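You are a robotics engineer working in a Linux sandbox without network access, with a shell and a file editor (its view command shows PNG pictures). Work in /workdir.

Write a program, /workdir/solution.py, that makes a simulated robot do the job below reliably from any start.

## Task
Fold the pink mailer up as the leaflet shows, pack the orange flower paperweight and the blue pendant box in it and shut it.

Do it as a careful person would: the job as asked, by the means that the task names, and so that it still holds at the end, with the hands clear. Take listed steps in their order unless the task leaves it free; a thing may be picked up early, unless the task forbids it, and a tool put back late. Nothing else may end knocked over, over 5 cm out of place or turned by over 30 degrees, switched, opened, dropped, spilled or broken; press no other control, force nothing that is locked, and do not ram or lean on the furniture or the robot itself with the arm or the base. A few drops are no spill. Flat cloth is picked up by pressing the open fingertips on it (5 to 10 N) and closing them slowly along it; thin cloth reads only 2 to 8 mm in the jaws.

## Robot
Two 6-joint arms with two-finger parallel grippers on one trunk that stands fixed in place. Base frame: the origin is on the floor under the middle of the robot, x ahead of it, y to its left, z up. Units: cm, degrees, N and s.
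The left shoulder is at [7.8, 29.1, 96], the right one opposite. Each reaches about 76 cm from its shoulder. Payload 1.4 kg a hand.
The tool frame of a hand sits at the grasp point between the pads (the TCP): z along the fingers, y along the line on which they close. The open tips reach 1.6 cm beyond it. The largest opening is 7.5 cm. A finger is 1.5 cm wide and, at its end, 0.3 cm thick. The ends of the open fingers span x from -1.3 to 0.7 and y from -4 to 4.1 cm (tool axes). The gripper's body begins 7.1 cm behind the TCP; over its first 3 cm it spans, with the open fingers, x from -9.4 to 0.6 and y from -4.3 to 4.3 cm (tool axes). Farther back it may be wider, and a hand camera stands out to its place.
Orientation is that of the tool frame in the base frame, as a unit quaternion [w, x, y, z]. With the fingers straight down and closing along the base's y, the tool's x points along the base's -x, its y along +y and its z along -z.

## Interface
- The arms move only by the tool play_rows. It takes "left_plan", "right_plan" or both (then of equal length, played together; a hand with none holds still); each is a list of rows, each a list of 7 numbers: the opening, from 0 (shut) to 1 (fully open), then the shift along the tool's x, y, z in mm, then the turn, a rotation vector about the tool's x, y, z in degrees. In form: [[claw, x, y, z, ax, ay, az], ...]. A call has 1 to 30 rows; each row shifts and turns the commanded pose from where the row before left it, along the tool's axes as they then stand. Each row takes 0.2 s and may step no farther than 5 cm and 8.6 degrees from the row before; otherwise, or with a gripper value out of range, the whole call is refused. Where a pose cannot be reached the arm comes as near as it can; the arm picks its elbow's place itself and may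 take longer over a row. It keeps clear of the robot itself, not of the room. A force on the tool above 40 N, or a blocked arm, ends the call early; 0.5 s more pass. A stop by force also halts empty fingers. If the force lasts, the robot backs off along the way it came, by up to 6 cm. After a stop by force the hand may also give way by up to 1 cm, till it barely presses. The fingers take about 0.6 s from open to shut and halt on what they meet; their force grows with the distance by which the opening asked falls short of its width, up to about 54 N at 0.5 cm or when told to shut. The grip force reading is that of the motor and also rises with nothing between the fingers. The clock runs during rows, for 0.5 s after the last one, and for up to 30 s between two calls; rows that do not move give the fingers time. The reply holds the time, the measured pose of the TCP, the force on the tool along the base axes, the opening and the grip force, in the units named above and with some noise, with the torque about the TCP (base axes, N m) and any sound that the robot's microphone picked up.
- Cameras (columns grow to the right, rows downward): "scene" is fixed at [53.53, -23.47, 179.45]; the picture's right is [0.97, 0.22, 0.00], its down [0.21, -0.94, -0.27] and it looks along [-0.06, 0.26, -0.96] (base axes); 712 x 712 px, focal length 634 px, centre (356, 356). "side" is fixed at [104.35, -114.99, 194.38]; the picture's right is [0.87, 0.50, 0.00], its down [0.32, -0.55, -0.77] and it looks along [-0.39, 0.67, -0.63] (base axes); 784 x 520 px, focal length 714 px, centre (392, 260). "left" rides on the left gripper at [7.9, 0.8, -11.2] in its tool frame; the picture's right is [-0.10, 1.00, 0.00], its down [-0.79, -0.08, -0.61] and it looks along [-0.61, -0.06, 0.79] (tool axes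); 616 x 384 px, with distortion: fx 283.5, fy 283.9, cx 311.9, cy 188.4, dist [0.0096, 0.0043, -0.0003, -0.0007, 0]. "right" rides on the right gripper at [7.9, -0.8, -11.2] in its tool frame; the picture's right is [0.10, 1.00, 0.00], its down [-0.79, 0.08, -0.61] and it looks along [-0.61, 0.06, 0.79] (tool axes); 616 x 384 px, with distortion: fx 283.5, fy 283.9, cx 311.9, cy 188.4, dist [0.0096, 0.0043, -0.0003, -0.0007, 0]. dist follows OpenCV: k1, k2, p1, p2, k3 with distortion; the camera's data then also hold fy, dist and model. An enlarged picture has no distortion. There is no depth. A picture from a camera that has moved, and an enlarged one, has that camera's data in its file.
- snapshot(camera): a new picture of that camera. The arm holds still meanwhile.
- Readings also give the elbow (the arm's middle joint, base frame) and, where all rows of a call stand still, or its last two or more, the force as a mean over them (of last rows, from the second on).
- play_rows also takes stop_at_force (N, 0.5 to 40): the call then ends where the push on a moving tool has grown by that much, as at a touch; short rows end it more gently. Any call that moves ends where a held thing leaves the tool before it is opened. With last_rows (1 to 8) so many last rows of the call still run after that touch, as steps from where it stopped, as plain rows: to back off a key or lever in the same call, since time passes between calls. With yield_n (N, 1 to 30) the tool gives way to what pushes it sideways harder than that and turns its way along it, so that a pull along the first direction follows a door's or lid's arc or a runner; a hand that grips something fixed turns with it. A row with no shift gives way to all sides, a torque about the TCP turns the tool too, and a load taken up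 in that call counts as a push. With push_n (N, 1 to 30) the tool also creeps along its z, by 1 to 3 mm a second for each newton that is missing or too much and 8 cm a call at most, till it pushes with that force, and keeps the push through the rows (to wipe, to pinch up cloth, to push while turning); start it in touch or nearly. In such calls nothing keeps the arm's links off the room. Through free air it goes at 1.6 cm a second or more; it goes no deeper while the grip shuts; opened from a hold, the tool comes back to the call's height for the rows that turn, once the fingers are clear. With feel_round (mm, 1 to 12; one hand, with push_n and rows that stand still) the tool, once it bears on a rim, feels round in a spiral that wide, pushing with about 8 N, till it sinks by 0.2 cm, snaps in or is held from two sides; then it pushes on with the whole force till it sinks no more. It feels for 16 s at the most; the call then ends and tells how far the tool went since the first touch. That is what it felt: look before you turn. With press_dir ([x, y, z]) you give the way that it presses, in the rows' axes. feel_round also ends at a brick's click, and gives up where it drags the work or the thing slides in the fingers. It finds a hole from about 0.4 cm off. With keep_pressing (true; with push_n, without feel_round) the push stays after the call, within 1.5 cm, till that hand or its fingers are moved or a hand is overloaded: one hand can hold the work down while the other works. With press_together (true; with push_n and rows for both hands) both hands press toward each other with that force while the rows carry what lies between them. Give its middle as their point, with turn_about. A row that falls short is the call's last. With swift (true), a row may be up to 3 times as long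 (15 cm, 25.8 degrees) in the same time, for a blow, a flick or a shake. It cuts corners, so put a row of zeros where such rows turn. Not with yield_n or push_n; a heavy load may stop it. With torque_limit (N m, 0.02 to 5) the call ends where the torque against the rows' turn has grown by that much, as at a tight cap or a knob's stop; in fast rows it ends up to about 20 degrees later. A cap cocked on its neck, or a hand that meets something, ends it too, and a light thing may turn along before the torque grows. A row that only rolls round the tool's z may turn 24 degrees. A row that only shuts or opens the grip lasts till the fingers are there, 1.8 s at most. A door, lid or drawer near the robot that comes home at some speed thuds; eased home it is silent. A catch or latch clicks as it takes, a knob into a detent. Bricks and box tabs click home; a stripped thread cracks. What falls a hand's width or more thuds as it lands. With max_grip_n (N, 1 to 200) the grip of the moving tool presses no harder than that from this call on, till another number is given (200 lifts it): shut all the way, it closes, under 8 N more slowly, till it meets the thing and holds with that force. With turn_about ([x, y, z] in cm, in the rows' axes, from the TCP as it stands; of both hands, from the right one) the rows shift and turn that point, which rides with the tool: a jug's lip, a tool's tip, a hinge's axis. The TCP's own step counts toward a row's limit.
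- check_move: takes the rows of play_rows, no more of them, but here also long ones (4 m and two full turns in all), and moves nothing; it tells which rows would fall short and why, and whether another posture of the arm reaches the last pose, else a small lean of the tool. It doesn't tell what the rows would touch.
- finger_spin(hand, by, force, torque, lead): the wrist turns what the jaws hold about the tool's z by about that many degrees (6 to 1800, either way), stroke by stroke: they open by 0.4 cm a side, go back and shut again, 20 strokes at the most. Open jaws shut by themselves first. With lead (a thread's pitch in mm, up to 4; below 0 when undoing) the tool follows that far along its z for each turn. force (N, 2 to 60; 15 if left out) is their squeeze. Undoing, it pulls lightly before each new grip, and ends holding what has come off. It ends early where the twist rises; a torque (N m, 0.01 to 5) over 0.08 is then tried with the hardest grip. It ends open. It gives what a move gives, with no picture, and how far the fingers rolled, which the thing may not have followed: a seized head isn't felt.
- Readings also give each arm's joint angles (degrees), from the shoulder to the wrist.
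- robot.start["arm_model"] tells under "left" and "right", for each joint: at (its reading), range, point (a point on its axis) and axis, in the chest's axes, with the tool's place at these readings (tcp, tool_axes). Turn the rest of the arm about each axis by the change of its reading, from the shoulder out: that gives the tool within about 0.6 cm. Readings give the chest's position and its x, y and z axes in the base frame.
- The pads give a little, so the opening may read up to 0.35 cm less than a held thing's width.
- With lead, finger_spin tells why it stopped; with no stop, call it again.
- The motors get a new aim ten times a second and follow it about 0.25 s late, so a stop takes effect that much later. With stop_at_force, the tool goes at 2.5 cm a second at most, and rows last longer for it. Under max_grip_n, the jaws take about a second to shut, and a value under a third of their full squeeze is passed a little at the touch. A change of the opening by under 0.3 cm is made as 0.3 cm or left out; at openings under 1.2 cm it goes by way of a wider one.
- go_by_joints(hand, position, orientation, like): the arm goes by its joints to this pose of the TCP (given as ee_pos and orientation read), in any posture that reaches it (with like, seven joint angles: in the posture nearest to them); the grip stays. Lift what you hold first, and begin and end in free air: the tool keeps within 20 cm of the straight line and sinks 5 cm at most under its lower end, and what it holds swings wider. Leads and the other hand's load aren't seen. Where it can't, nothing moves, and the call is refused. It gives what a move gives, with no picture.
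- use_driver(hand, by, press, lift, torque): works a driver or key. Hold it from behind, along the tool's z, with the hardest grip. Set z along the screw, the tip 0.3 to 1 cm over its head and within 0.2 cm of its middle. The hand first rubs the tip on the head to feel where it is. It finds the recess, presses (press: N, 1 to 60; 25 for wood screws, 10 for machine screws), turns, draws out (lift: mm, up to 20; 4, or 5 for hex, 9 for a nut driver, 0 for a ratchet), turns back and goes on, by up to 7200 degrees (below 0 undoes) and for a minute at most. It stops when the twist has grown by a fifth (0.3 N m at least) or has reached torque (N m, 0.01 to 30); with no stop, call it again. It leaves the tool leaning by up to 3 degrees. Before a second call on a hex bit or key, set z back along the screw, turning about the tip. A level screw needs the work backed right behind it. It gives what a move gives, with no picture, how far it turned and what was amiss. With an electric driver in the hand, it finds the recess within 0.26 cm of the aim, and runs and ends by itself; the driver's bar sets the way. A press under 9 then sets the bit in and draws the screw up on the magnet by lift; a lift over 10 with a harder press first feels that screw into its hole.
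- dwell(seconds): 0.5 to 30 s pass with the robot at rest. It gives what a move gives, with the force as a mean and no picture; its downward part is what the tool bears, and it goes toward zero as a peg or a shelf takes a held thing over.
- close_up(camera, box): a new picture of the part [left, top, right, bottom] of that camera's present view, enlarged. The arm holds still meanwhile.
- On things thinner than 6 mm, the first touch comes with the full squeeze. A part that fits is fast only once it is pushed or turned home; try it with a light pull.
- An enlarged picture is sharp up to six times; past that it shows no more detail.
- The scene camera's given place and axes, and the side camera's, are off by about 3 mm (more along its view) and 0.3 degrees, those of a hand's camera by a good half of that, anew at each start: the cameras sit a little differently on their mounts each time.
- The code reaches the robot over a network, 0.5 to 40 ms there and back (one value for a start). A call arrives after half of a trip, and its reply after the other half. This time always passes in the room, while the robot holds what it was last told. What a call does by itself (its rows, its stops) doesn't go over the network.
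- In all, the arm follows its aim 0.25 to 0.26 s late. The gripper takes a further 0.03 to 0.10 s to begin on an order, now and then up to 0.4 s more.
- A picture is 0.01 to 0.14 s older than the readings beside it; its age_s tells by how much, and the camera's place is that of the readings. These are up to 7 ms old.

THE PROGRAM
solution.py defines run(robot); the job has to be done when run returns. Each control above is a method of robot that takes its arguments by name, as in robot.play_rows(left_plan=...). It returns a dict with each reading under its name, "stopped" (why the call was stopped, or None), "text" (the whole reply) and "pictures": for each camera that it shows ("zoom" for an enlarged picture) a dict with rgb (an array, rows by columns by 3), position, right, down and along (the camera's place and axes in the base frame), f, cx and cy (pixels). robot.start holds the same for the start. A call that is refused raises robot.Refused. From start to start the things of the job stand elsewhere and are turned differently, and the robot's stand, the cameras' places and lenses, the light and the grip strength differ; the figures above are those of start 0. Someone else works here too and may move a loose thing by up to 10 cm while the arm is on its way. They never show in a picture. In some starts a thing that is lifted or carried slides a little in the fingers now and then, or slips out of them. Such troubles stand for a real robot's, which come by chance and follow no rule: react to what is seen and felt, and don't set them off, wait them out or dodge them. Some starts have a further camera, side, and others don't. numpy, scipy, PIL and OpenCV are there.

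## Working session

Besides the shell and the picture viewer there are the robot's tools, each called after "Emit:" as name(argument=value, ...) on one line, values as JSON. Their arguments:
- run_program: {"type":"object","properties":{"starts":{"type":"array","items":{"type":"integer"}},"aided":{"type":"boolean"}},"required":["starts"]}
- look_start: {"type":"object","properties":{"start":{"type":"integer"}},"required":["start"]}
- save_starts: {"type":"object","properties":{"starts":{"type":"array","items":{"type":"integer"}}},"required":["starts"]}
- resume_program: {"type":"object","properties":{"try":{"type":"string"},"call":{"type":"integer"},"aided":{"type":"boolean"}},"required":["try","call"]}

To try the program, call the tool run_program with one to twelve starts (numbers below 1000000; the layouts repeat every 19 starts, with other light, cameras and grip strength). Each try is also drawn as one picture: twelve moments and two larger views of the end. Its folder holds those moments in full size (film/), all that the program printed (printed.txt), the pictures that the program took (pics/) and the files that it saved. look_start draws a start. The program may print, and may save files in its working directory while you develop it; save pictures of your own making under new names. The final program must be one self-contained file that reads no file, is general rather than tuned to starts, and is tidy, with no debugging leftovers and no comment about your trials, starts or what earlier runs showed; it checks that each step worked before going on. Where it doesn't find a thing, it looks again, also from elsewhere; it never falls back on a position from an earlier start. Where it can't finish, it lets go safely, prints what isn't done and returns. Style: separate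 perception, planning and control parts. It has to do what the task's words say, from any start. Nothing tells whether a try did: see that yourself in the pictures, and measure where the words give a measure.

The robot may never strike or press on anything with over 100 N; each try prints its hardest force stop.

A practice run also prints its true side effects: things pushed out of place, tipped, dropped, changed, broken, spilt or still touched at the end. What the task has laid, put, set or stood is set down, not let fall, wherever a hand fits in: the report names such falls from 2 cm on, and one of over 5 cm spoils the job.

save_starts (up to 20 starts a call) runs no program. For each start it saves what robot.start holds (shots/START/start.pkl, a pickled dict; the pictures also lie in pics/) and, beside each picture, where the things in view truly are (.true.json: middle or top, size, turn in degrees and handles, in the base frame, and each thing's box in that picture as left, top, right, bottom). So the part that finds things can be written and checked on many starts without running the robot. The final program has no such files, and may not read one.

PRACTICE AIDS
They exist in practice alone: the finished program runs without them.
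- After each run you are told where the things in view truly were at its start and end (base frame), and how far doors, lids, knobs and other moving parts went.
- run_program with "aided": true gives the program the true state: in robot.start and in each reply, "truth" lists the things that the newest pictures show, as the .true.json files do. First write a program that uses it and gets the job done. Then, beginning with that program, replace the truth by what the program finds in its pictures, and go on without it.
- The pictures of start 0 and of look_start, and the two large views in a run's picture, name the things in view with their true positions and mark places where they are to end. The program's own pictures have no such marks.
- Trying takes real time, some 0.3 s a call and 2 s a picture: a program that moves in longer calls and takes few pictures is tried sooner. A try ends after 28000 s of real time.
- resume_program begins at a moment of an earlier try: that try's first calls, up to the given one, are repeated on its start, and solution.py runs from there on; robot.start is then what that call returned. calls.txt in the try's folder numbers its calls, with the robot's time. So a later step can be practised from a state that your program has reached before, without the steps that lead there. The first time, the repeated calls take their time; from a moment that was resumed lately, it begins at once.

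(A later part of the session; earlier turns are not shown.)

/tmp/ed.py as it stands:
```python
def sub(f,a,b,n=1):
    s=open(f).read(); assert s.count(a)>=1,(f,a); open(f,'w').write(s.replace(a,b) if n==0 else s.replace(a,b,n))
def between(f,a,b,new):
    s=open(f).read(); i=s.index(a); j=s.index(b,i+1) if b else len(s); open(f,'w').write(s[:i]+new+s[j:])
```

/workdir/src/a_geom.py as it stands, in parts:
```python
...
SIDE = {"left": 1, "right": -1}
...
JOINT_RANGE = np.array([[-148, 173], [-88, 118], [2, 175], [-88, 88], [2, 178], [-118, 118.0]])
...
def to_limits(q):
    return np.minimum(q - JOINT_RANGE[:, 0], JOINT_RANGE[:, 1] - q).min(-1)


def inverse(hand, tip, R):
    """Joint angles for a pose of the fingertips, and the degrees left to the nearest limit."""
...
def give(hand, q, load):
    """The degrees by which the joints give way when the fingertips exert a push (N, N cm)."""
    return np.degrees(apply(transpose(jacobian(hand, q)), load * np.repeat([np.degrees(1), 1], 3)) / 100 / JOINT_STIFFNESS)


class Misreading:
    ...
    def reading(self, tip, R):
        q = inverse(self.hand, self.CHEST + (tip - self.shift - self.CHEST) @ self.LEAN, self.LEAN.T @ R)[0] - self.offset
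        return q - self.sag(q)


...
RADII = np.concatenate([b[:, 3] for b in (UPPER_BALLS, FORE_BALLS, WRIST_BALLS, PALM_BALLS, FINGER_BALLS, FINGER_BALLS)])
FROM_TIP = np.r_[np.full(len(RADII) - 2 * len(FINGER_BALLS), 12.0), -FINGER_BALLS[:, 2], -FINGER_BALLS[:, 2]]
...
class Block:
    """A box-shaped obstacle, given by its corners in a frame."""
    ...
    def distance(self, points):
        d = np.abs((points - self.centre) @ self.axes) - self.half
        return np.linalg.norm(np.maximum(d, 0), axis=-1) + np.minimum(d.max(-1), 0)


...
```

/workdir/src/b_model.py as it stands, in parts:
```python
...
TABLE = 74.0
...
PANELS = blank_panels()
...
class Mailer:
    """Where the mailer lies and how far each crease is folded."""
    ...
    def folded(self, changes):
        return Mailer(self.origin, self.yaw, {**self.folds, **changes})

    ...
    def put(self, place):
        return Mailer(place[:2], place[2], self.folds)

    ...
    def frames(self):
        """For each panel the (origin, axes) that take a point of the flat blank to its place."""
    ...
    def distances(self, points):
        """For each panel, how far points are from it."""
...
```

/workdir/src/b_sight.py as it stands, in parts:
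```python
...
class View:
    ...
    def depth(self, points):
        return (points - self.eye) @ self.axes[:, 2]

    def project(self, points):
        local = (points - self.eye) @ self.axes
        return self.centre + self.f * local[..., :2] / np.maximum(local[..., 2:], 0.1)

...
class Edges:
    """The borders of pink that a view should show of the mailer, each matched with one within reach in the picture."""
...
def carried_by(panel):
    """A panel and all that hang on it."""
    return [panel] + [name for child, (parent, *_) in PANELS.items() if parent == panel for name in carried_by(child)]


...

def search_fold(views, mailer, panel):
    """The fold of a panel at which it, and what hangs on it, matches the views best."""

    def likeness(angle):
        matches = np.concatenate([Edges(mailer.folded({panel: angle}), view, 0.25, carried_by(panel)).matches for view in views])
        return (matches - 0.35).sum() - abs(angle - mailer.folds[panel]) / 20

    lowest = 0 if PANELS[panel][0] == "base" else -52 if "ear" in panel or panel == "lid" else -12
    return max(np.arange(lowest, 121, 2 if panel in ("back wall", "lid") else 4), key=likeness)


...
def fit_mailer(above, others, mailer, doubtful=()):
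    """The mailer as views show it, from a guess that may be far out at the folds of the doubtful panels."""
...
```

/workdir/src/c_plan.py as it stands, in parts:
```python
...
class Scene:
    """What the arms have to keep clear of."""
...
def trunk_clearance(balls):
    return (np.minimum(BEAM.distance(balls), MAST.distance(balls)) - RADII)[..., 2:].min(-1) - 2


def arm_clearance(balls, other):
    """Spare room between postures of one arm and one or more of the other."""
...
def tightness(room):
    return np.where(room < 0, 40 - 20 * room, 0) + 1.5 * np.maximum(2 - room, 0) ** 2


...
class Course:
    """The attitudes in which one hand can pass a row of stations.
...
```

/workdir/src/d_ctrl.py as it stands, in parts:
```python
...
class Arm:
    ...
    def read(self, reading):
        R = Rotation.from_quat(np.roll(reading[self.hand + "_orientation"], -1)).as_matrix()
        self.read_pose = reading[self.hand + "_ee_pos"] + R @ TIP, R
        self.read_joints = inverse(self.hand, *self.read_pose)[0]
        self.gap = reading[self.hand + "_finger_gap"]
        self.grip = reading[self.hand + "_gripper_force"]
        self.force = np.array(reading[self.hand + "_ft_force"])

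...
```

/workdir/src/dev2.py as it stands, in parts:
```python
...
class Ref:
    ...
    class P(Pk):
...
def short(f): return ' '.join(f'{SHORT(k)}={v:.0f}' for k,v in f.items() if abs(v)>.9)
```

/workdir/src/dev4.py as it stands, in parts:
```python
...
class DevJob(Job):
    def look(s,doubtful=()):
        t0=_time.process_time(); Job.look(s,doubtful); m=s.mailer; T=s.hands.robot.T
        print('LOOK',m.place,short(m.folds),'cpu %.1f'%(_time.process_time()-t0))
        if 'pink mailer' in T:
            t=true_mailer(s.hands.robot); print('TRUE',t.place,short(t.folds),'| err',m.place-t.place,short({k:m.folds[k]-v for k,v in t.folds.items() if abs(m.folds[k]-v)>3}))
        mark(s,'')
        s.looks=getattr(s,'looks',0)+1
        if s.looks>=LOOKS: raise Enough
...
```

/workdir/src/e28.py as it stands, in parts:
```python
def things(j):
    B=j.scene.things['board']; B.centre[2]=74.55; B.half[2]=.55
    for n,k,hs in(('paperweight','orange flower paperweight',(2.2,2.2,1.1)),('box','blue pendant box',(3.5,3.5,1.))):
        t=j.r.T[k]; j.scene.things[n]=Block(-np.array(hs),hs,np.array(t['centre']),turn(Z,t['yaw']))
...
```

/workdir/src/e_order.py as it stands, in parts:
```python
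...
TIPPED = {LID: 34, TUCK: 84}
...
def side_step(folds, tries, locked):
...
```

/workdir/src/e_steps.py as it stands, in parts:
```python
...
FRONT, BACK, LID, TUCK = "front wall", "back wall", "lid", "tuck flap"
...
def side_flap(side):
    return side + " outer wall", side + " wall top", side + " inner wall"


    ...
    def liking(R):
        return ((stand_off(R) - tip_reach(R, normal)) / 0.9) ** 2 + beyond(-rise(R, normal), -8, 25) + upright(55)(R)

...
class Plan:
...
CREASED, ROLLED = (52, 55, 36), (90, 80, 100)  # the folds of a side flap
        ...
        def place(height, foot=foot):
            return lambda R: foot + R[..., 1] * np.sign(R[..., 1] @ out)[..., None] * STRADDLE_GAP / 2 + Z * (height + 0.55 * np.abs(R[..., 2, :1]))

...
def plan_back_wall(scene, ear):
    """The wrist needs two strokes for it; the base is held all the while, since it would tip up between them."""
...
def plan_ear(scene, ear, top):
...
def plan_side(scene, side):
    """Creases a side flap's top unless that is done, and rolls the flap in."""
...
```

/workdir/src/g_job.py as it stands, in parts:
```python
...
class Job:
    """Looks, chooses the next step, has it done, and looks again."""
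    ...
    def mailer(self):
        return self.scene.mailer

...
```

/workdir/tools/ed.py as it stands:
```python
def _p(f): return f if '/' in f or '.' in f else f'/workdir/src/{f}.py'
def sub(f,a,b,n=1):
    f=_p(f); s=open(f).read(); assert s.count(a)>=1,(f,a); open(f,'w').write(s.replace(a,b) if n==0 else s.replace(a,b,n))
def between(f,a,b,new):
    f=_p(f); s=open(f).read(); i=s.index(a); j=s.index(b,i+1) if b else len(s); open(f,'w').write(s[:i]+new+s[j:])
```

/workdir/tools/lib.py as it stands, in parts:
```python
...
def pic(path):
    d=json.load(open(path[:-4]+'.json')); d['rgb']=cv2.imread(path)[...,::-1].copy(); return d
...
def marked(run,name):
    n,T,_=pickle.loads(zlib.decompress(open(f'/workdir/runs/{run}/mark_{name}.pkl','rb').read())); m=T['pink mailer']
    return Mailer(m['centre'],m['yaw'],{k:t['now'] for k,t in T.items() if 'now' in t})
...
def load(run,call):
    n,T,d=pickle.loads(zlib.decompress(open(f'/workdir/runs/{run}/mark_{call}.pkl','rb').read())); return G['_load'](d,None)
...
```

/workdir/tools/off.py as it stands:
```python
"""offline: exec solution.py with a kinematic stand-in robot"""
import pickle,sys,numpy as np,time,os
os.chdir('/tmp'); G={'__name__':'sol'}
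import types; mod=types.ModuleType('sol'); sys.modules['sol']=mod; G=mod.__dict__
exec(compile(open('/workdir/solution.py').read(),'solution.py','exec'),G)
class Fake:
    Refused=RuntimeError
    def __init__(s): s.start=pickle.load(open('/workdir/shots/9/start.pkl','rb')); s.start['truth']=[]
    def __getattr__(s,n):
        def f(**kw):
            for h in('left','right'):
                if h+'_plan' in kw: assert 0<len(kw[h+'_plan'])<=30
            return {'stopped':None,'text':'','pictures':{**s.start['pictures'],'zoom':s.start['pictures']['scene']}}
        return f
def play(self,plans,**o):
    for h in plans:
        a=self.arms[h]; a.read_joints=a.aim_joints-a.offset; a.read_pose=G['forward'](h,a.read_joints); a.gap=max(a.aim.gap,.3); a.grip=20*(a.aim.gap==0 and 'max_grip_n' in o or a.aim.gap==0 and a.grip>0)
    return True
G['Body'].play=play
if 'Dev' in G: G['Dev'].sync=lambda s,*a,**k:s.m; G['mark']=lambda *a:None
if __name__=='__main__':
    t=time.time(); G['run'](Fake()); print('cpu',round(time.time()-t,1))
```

View /workdir/pics/m.png

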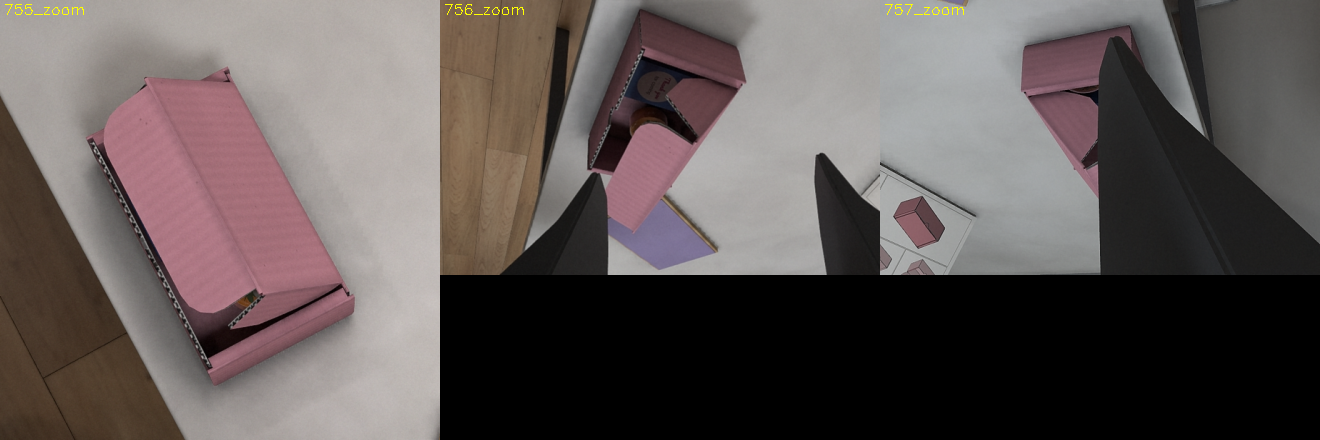

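```bash
cd /workdir && python3 - <<'EOF'
import sys; sys.path.insert(0,'tools')
from ed import *
sub('b_sight','''def search_fold(views''','''def cover(view, mailer):
    """By how many square cm the pink outweighs the rest, within the mailer's outline in a view."""
    shape = np.zeros(view.pink.shape, np.uint8)
    for name, (origin, axes) in mailer.frames().items():
        cv2.fillPoly(shape, [np.int32(8 * view.project(origin + PANELS[name][3] @ axes.T))], 1, shift=3)
    inside = (shape > 0) & (view.hidden < 0.5)
    return (2 * view.pink[inside] - 1).sum() * (view.depth(mailer.origin) / view.f) ** 2


def search_fold(views''')
sub('b_sight','''        matches = np.concatenate([Edges(mailer.folded({panel: angle}), view, 0.25, carried_by(panel)).matches for view in views])
        return (matches - 0.35).sum() - abs''','''        state = mailer.folded({panel: angle})
        matches = np.concatenate([Edges(state, view, 0.25, carried_by(panel)).matches for view in views])
        return (matches - 0.35).sum() + 0.7 * sum(cover(view, state) for view in views) - abs''')
sub('dev4',"t0=_time.process_time(); Job.look(s,doubtful);","t0=_time.process_time(); s.guess=(s.mailer,list(doubtful)); Job.look(s,doubtful);")
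open('tools/relook.py','w').write('''"""replays the pictures of a look"""
import os; os.environ['OMP_NUM_THREADS']=os.environ['OPENBLAS_NUM_THREADS']='1'
import sys; sys.path.insert(0,'/workdir/tools')
from lib import *
def pictures(run):
    L=[l.split() for l in open(f'/workdir/runs/{run}/calls.txt')]; calls=[int(l[0]) for l in L if l[3] in('snapshot','close_up')]
    files=[f for f in sorted(glob.glob(f'/workdir/runs/{run}/pics/*.png'),key=lambda f:int(f.split('/')[-1].split('_')[0])) if '/000_' not in f]
    return dict(zip(calls[::-1],files[::-1]))
class Replay:
    def __init__(s,files): s.files=list(files)
    def snapshot(s,camera): return {'pictures':{camera:pic(s.files.pop(0))}}
    def close_up(s,camera,box): return {'pictures':{'zoom':pic(s.files.pop(0))}}
def view(job,camera,file):
    job.eyes.robot=Replay([file]); job.eyes.window=lambda *a:None; return job.eyes.view(camera)
def truth(run,call): return marked(run,call)
def look_views(run,call):
    job=load(run,call); P=pictures(run); c=call-('scene' in P[call].split('/')[-1])
    return job,[view(job,cam,P[k]) for cam,k in zip(('scene','left','right'),range(c-2,c+1))],[P[k] for k in range(c-2,c+1)]
''')
EOF
cat > /tmp/g.py <<'EOF'
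from relook import *
run='086_start7'
job,V,F=look_views(run,711); g=load(run,699).mailer.folded(TIPPED); t=truth(run,711); print(F)
g=job.mailer.folded({k:g.folds[k] for k in g.folds})
for a in (20,32,44,60,80,92):
    m=g.folded({LID:a}); print(a,[round(float((Edges(m,v,.25,carried_by(LID)).matches-.35).sum()),1) for v in V],[round(float(cover(v,m))) for v in V])
t0=time.time(); m=fit_mailer(V[0],V[1:],load(run,699).mailer.folded(TIPPED),TIPPED); print(m.place,short(m.folds),time.time()-t0)
EOF
cd tools && python3 /tmp/g.py 2>&1 || PYTHONPATH=/workdir/tools python3 /tmp/g.py
```

```text
Traceback (most recent call last):
  File "/tmp/g.py", line 1, in <module>
    from relook import *
ModuleNotFoundError: No module named 'relook'Traceback (most recent call last):
  File "/tmp/g.py", line 1, in <module>
    from relook import *
  File "/workdir/tools/relook.py", line 4, in <module>
    from lib import *
  File "/workdir/tools/lib.py", line 6, in <module>
    if os.path.exists(p): exec(compile(open(p).read(),p,'exec'),G)
                          ~~~~^^^^^^^^^^^^^^^^^^^^^^^^^^^^^^^^^^^^
  File "/workdir/src/a_geom.py", line 7, in <module>
    import cv2
ModuleNotFoundError: No module named 'cv2'
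```

```bash
cd /workdir && cat > py <<'EOF'
#!/bin/bash
# ./py [seconds] < script : runs with tools on the path
cat > /tmp/py_$$.py; cd /workdir; OMP_NUM_THREADS=1 OPENBLAS_NUM_THREADS=1 PYTHONPATH=$PYTHONPATH:/workdir/tools timeout ${1:-560} python3 /tmp/py_$$.py
EOF
chmod +x py; ./py < /tmp/g.py; cat tools/why.py
```

```text
['/workdir/runs/086_start7/pics/755_zoom.png', '/workdir/runs/086_start7/pics/756_zoom.png', '/workdir/runs/086_start7/pics/757_zoom.png']
20 [10.8, -32.3, -15.6] [189, 148, 77]
32 [34.5, 9.5, 0.9] [193, 190, 96]
44 [18.4, 10.8, 15.9] [189, 182, 94]
60 [2.9, 10.0, 14.5] [175, 172, 93]
80 [-7.8, 15.4, 16.6] [178, 163, 92]
92 [31.0, 44.2, 16.9] [186, 163, 92]
[ 38.27  11.71 -91.01] FW=91 BW=91 L=92 TF=84 RFE=84 RBE=87 ROW=90 RWT=84 RIW=105 RLW=90 LFE=92 LBE=93 LOW=91 LWT=61 LIW=120 LLW=84 7.019193887710571
"""offline helpers: from why import *"""
import sys,os; sys.path.insert(0,'/workdir/tools')
import off; G=off.G; globals().update({k:v for k,v in G.items() if not k.startswith('__')})
import numpy as np
NAMES=['upper']*4+['fore']*7+['wrist']*4+['palm']*11+['stalk']*3+['cam']+['finger%d'%i for i in range(15)]*2
def explain(scene,hand,pose,station,other=None):
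    q,spare=inverse(hand,pose.tip,pose.R); balls=arm_balls(hand,q,station.gap); out=f'spare {spare:.0f} q {np.round(q)} like {float(station.liking(pose.R[None])[0]):.1f} room {float(scene.clearance(balls,station.mailer,station.touching)):.1f}'
    near=np.minimum(.12*FROM_TIP,1); best=[]
    D={'beam':BEAM.distance(balls)-2,'table':balls[:,2]-TABLE,**{k:b.distance(balls) for k,b in scene.things.items()}}
    for k,d in (station.mailer or scene.mailer).distances(balls).items(): D[k]=np.where(FROM_TIP<7,9,d) if k in station.touching else d
    for k,d in D.items():
        g=np.where(FROM_TIP<2,9,d-RADII); g[:2]=9; best.append((round(float(g.min()),1),k,NAMES[g.argmin()]))
    out+=' '+str(sorted(best)[:2])
    if other is not None: out+=f' arms {float(arm_clearance(balls,other)):.1f}'
    return out
_log=[]
_pwh=G['plan_with_help']
def pwh(scene,hand,stations,holds,attitudes=None):
    p=_pwh(scene,hand,stations,holds,attitudes); p.stations=stations; return p
G['plan_with_help']=pwh
_pa=G['plan_alone']
def pa(scene,hand,stations,attitudes=None):
    p=_pa(scene,hand,stations,attitudes); p.stations=stations; return p
G['plan_alone']=pa
def why(scene,p):
    print('cost',round(p.cost,1),p.hand); other=None
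    if p.hold:
        h=OTHER[p.hand]; o=p.hold_poses[-1]; other=arm_balls(h,inverse(h,o.tip,o.R)[0],o.gap)
        for s,o in zip(p.hold.stations,p.hold_poses): print('  hold',explain(scene,h,o,s))
    for s,o in zip(p.stations,p.poses): print('  work',explain(scene,p.hand,o,s,other))
def job(): return G['begin'](off.Fake())
def pwh(scene,hand,stations,holds,attitudes=None):
    work=Course(scene,hand,stations,attitudes); cost,poses,free=work.best(); plans=[]
    for rank,hold in enumerate(holds):
        helper=Course(scene,OTHER[hand],hold.stations,hold.attitudes); balls=helper.best(free[::max(1,len(free)//4)],REST)[2]
        wc,poses,balls=work.best(balls[-1],REST); hc,hp,_=helper.best(balls,REST); plans.append(Plan(wc+hc+rank,hand,poses,hold,hp))
    p=cheapest(plans); p.stations=stations; return p
G['plan_with_help']=pwh
```

```bash
cd /workdir && python3 - <<'EOF'
import sys; sys.path.insert(0,'tools')
from ed import *
between('b_sight','def cover(view','def search_fold','''def cover(view, mailer):
    """By how many square cm the pink outweighs the rest within the mailer's outline; on its base, anything may lie."""
    shape = np.zeros(view.pink.shape, np.uint8)
    for name, (origin, axes) in mailer.frames().items():
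        corners = origin + PANELS[name][3] @ axes.T
        cv2.fillPoly(shape, [np.int32(8 * view.project(corners))], 2 if name == "base" else 1, shift=3)
    votes = np.where(shape == 2, 1, 2 * view.pink - 1)[(shape > 0) & (view.hidden < 0.5)]
    return votes.sum() * (view.depth(mailer.origin) / view.f) ** 2


''')
sub('b_sight',"Edges(state, view, 0.25, carried_by(panel)).matches","Edges(state, view, 0.25, PANELS if panel == \"lid\" else carried_by(panel)).matches")
open('tools/regress.py','w').write('''"""refits the looks of runs: regress.py run..."""
from relook import *
def cases(run):
    lines=open(f'/workdir/runs/{run}/printed.txt').read().split('\\n'); prev=None; step=None; out=[]
    for k,l in enumerate(lines):
        if l.startswith('MARK'):
            c=int(l.split()[1]); job=load(run,c)
            if hasattr(job,'guess'): out.append((run,c,*job.guess))
            elif prev is not None:
                g=prev.mailer.put(truth(run,c).place+[-.1,.1,.3]); d=[]
                if lines[k+1].startswith(('STEP','STAGE','STUCK')) or not lines[k+1]:
                    f=[None,None,front_wall_step,back_wall_step,ear_step,lambda a,b:side_step(a,b,prev.hands.locked),None,wing_step,lid_step]
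                    s=f[job.at] and f[job.at](prev.mailer.folds,Counter())
                    if s: g=g.folded(s.folds); d=list(s.folds)
                out.append((run,c,g,d))
            prev=job
    return out
def one(case):
    run,c,g,d=case; job,V,F=look_views(run,c); t=truth(run,c); t0=time.time(); m=fit_mailer(V[0],V[1:],g,d)
    e={k:m.folds[k]-v for k,v in t.folds.items() if abs(m.folds[k]-v)>5 and not('top' in k or 'inner' in k and v>50)}
    return f'{run} {c} {time.time()-t0:.0f}s {(m.place-t.place).round(1)} {short(e)} [{short({k:t.folds[k]+1e-9 for k in e})}]' if e else None
if __name__=='__main__':
    import multiprocessing as mp
    C=[c for r in sys.argv[1:] for c in cases(r) if c[3]]
    with mp.Pool(2) as p: R=p.map(one,C,1)
    print('\\n'.join(r for r in R if r)); print(len(C),'looks')
''')
EOF
cd tools && time timeout 570 python3 regress.py 086_start7 086_start9 086_start3
```

```text
086_start7 467 4s [-0.1  0.2  0. ] RFE=9 [RFE=89]
086_start7 711 6s [-0.1  0.2  0. ] TF=-6 [TF=84]
086_start9 600 1s [-0.3  0.   0.3] LFE=-7 [LFE=89]
086_start9 777 12s [-0.3  0.1  0.5] LFE=11 [LFE=89]
086_start9 797 11s [-0.3  0.1 -0.1] LFE=-8 [LFE=89]
086_start3 602 15s [0.1 0.  0.5] RFE=7 LFE=-9 [RFE=89 LFE=89]
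58 looks
real	2m7.256s
user	3m54.217s
sys	0m0.498s
```

```bash
cd /workdir && cat > tools/why.py <<'EOF'
"""explains plan costs: from why import *"""
from dry import *
NAMES=['upper']*4+['fore']*7+['wrist']*4+['palm']*11+['stalk']*3+['cam']+['fing%d'%i for i in range(15)]*2
_best=Course.best; LAST={}
def best(self,other=None,start=None):
    r=_best(self,other,start); LAST[id(r[1][0])]=(self,other,r); return r
Course.best=best
_init=Course.__init__
def init(self,scene,*a,**k): _init(self,scene,*a,**k); self.scene=scene
Course.__init__=init
def explain(course,other,r,least=4):
    sc,hand=course.scene,course.hand
    for k,(s,p,b) in enumerate(zip(course.stations,r[1],r[2])):
        q,spare=inverse(hand,p.tip,p.R); sent=sc.misreadings[hand].reading(p.tip,p.R); sent=sent+give(hand,sent,s.strain); near=np.minimum(.12*FROM_TIP,1)
        R={'reach/j%d'%(1+np.minimum(q-JOINT_RANGE[:,0],JOINT_RANGE[:,1]-q).argmin()):(spare-7)/5,'sentj%d'%(1+np.minimum(sent-JOINT_RANGE[:,0],JOINT_RANGE[:,1]-sent).argmin()):(to_limits(sent)-3)/2,'trunk':trunk_clearance(b[0]),'senttrunk':trunk_clearance(b[1])+.5}
        for n,blk in sc.things.items():
            g=blk.distance(b[0])-RADII-near; g=np.where(FROM_TIP<8,9,g) if n in s.touching else g; R[n+':'+NAMES[g.argmin()]]=g.min()
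        for n,d in {'table':b[0][:,2]-TABLE,**(s.mailer or sc.mailer).distances(b[0])}.items():
            d=np.where(FROM_TIP<7,9,d) if n in s.touching else d; g=np.where(FROM_TIP<(2 if s.touching else 0),9,(d-RADII)/np.maximum(near,.3)-.6); R[n+':'+NAMES[g.argmin()]]=g.min()
        if other is not None: R['arms']=arm_clearance(b,other).min()
        like=float(s.liking(p.R[None])[0]); worst=sorted(R.items(),key=lambda x:x[1])[:2]
        if like+sum(tightness(v) for _,v in worst)>least: print(f'    {hand[0]}{k} like {like:.0f}',*[f'{n}={v:.1f}' for n,v in worst if v<1.5])
def why(p,least=4):
    print('  cost',round(p.cost),p.hand)
    for poses in (p.poses,p.hold_poses):
        if poses: c=LAST[id(poses[0])]; print('   ',c[0].hand,round(c[2][0])); explain(*c,least)
def bare(place,folds): return Scene(Mailer(place[:2],place[2],folds),{},Block((-200,-200,-99),(200,200,199)))
F0={FRONT:90,'left front ear':-30,'right front ear':-30,'left back ear':15}
F1={**F0,BACK:42,'left back ear':27,'left inner wall':20,'right inner wall':20}
EARS={f'{s} {e} ear':90 for s in SIDE for e in('front','back')}
F2={**F1,**EARS}
F3={**F2,BACK:90,**dict(zip(side_flap('right'),ROLLED))}
F4={**F3,**dict(zip(side_flap('left'),ROLLED))}
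EOF
./py <<'EOF'
from why import *
for pl in ((42,12,-62),(38,12,-78),(28,12,-102),(32,16,-15)):
    print('K',pl); why(plan_back_wall(bare(pl,F0),'left back ear'))
print('RBE'); why(plan_ear(bare((39,17,-90),{**F2,'right back ear':0}),'right back ear',152))
print('RS'); why(plan_side(bare((43,20,-82),F2),'right'))
print('LS'); why(plan_side(bare((43,8,-82),F3),'left'))
EOF
```

```text
K (42, 12, -62)
  cost 47 left
    left 25
    l14 like 0 table:cam=0.5 left lid wing:palm=0.7
    right 22
K (38, 12, -78)
  cost 62 left
    left 34
    l14 like 0 table:cam=0.5 left lid wing:palm=0.7
    right 26
    r1 like 0 right front ear:fing11=0.6 front wall:fing11=0.6
    r2 like 0 right front ear:fing11=0.6 front wall:fing11=0.6
    r3 like 0 right front ear:fing11=0.6 front wall:fing11=0.6
    r4 like 0 right front ear:fing11=0.6 front wall:fing11=0.6
    r5 like 0 right front ear:fing11=0.6 front wall:fing11=0.6
    r6 like 0 senttrunk=0.2 right front ear:fing11=0.6
    r7 like 0 senttrunk=0.2 right front ear:fing11=0.6
K (28, 12, -102)
  cost 165 left
    left 34
    l14 like 0 table:cam=0.5 left lid wing:palm=0.7
    right 130
    r6 like 0 lid:palm=-0.4 tuck flap:wrist=-0.2
    r7 like 0 lid:palm=-0.4 tuck flap:wrist=-0.2
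K (32, 16, -15)
  cost 4984 left
    left 4684
    l0 like 0 trunk=-6.7 senttrunk=-6.2
    l1 like 0 trunk=-7.9 senttrunk=-7.4
    l2 like 0 trunk=-7.2 senttrunk=-6.7
    l3 like 0 trunk=-6.5 senttrunk=-6.0
    l4 like 0 trunk=-6.1 senttrunk=-5.6
    l5 like 0 trunk=-7.0 senttrunk=-6.5
    l6 like 0 trunk=-7.1 table:wrist=-7.1
    l7 like 0 trunk=-6.9 senttrunk=-6.4
    l8 like 0 trunk=-6.9 senttrunk=-6.4
    l9 like 0 trunk=-6.1 senttrunk=-5.6
    l10 like 0 trunk=-7.1 senttrunk=-6.6
    l11 like 0 trunk=-6.2 senttrunk=-5.7
    l12 like 0 trunk=-6.4 senttrunk=-5.9
    l13 like 0 trunk=-6.9 senttrunk=-6.4
    l14 like 0 trunk=-7.3 table:wrist=-6.8
RBE
  cost 27 right
    right 24
    r0 like 4
    r1 like 4 table:fing0=0.8
    r2 like 4 right lid wing:fing14=1.0 table:cam=1.1
    left 2
RS
  cost 44 right
    right 25
    left 19
LS
  cost 41 left
    left 25
    right 15
    r1 like 0 front wall:fing11=0.7 table:cam=0.8
    r2 like 0 front wall:fing11=0.7 table:cam=0.8
    r3 like 0 front wall:fing11=0.7 table:cam=0.8
    r4 like 0 front wall:fing11=0.7 table:cam=0.8
    r5 like 0 front wall:fing11=0.7 table:cam=0.8
```

```bash
cd /workdir && wc -l src/*.py && cat b4.sh
```

```text
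   197 src/a_geom.py
   110 src/b_eyes.py
    96 src/b_model.py
   246 src/b_sight.py
   106 src/b_things.py
   239 src/c_plan.py
   202 src/d_ctrl.py
    15 src/dev1.py
    44 src/dev2.py
    55 src/dev3.py
    88 src/dev4.py
    30 src/e1.py
    23 src/e10.py
     9 src/e11.py
    20 src/e12.py
     9 src/e13.py
    27 src/e14.py
    20 src/e15.py
    10 src/e16.py
    14 src/e17.py
    10 src/e18.py
     8 src/e19.py
    25 src/e2.py
    11 src/e20.py
    11 src/e21.py
     7 src/e22.py
     9 src/e23.py
     7 src/e24.py
     5 src/e25.py
     6 src/e26.py
     4 src/e27.py
     9 src/e28.py
     4 src/e29.py
    18 src/e3.py
    22 src/e30.py
    10 src/e31.py
    28 src/e32.py
    32 src/e33.py
    39 src/e34.py
    46 src/e35.py
    44 src/e36.py
    25 src/e4.py
     7 src/e40.py
     6 src/e41.py
    10 src/e42.py
     4 src/e43.py
     4 src/e44.py
    24 src/e5.py
    16 src/e6.py
     8 src/e7.py
    26 src/e8.py
     6 src/e9.py
   191 src/e_move.py
    99 src/e_order.py
   453 src/e_steps.py
   108 src/extra1.py
   309 src/f_skills.py
   245 src/g_job.py
    26 src/kin0.py
    46 src/lib0.py
   117 src/lib1.py
   505 src/x_lab.py
  4150 total
#!/bin/bash
# b4.sh 'python lines' [run call]   dev build of the whole job
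cd /workdir
( cat src/{a_geom,b_model,b_sight,b_things,b_eyes,c_plan,e_steps,e_move,e_order,d_ctrl,f_skills,g_job}.py
if [ "$1" != final ]; then cat src/dev2.py src/dev4.py; echo "$1"
if [ -n "$2" ]; then echo "STATE='$(base64 -w0 runs/$2/mark_$3.pkl)'"; grep "MARK $3 " runs/$2/printed.txt >&2; else echo STATE=None; fi; fi ) > solution.py
python3 -c "import ast;ast.parse(open('solution.py').read())"; python3 -m pyflakes solution.py 2>/dev/null | head
```

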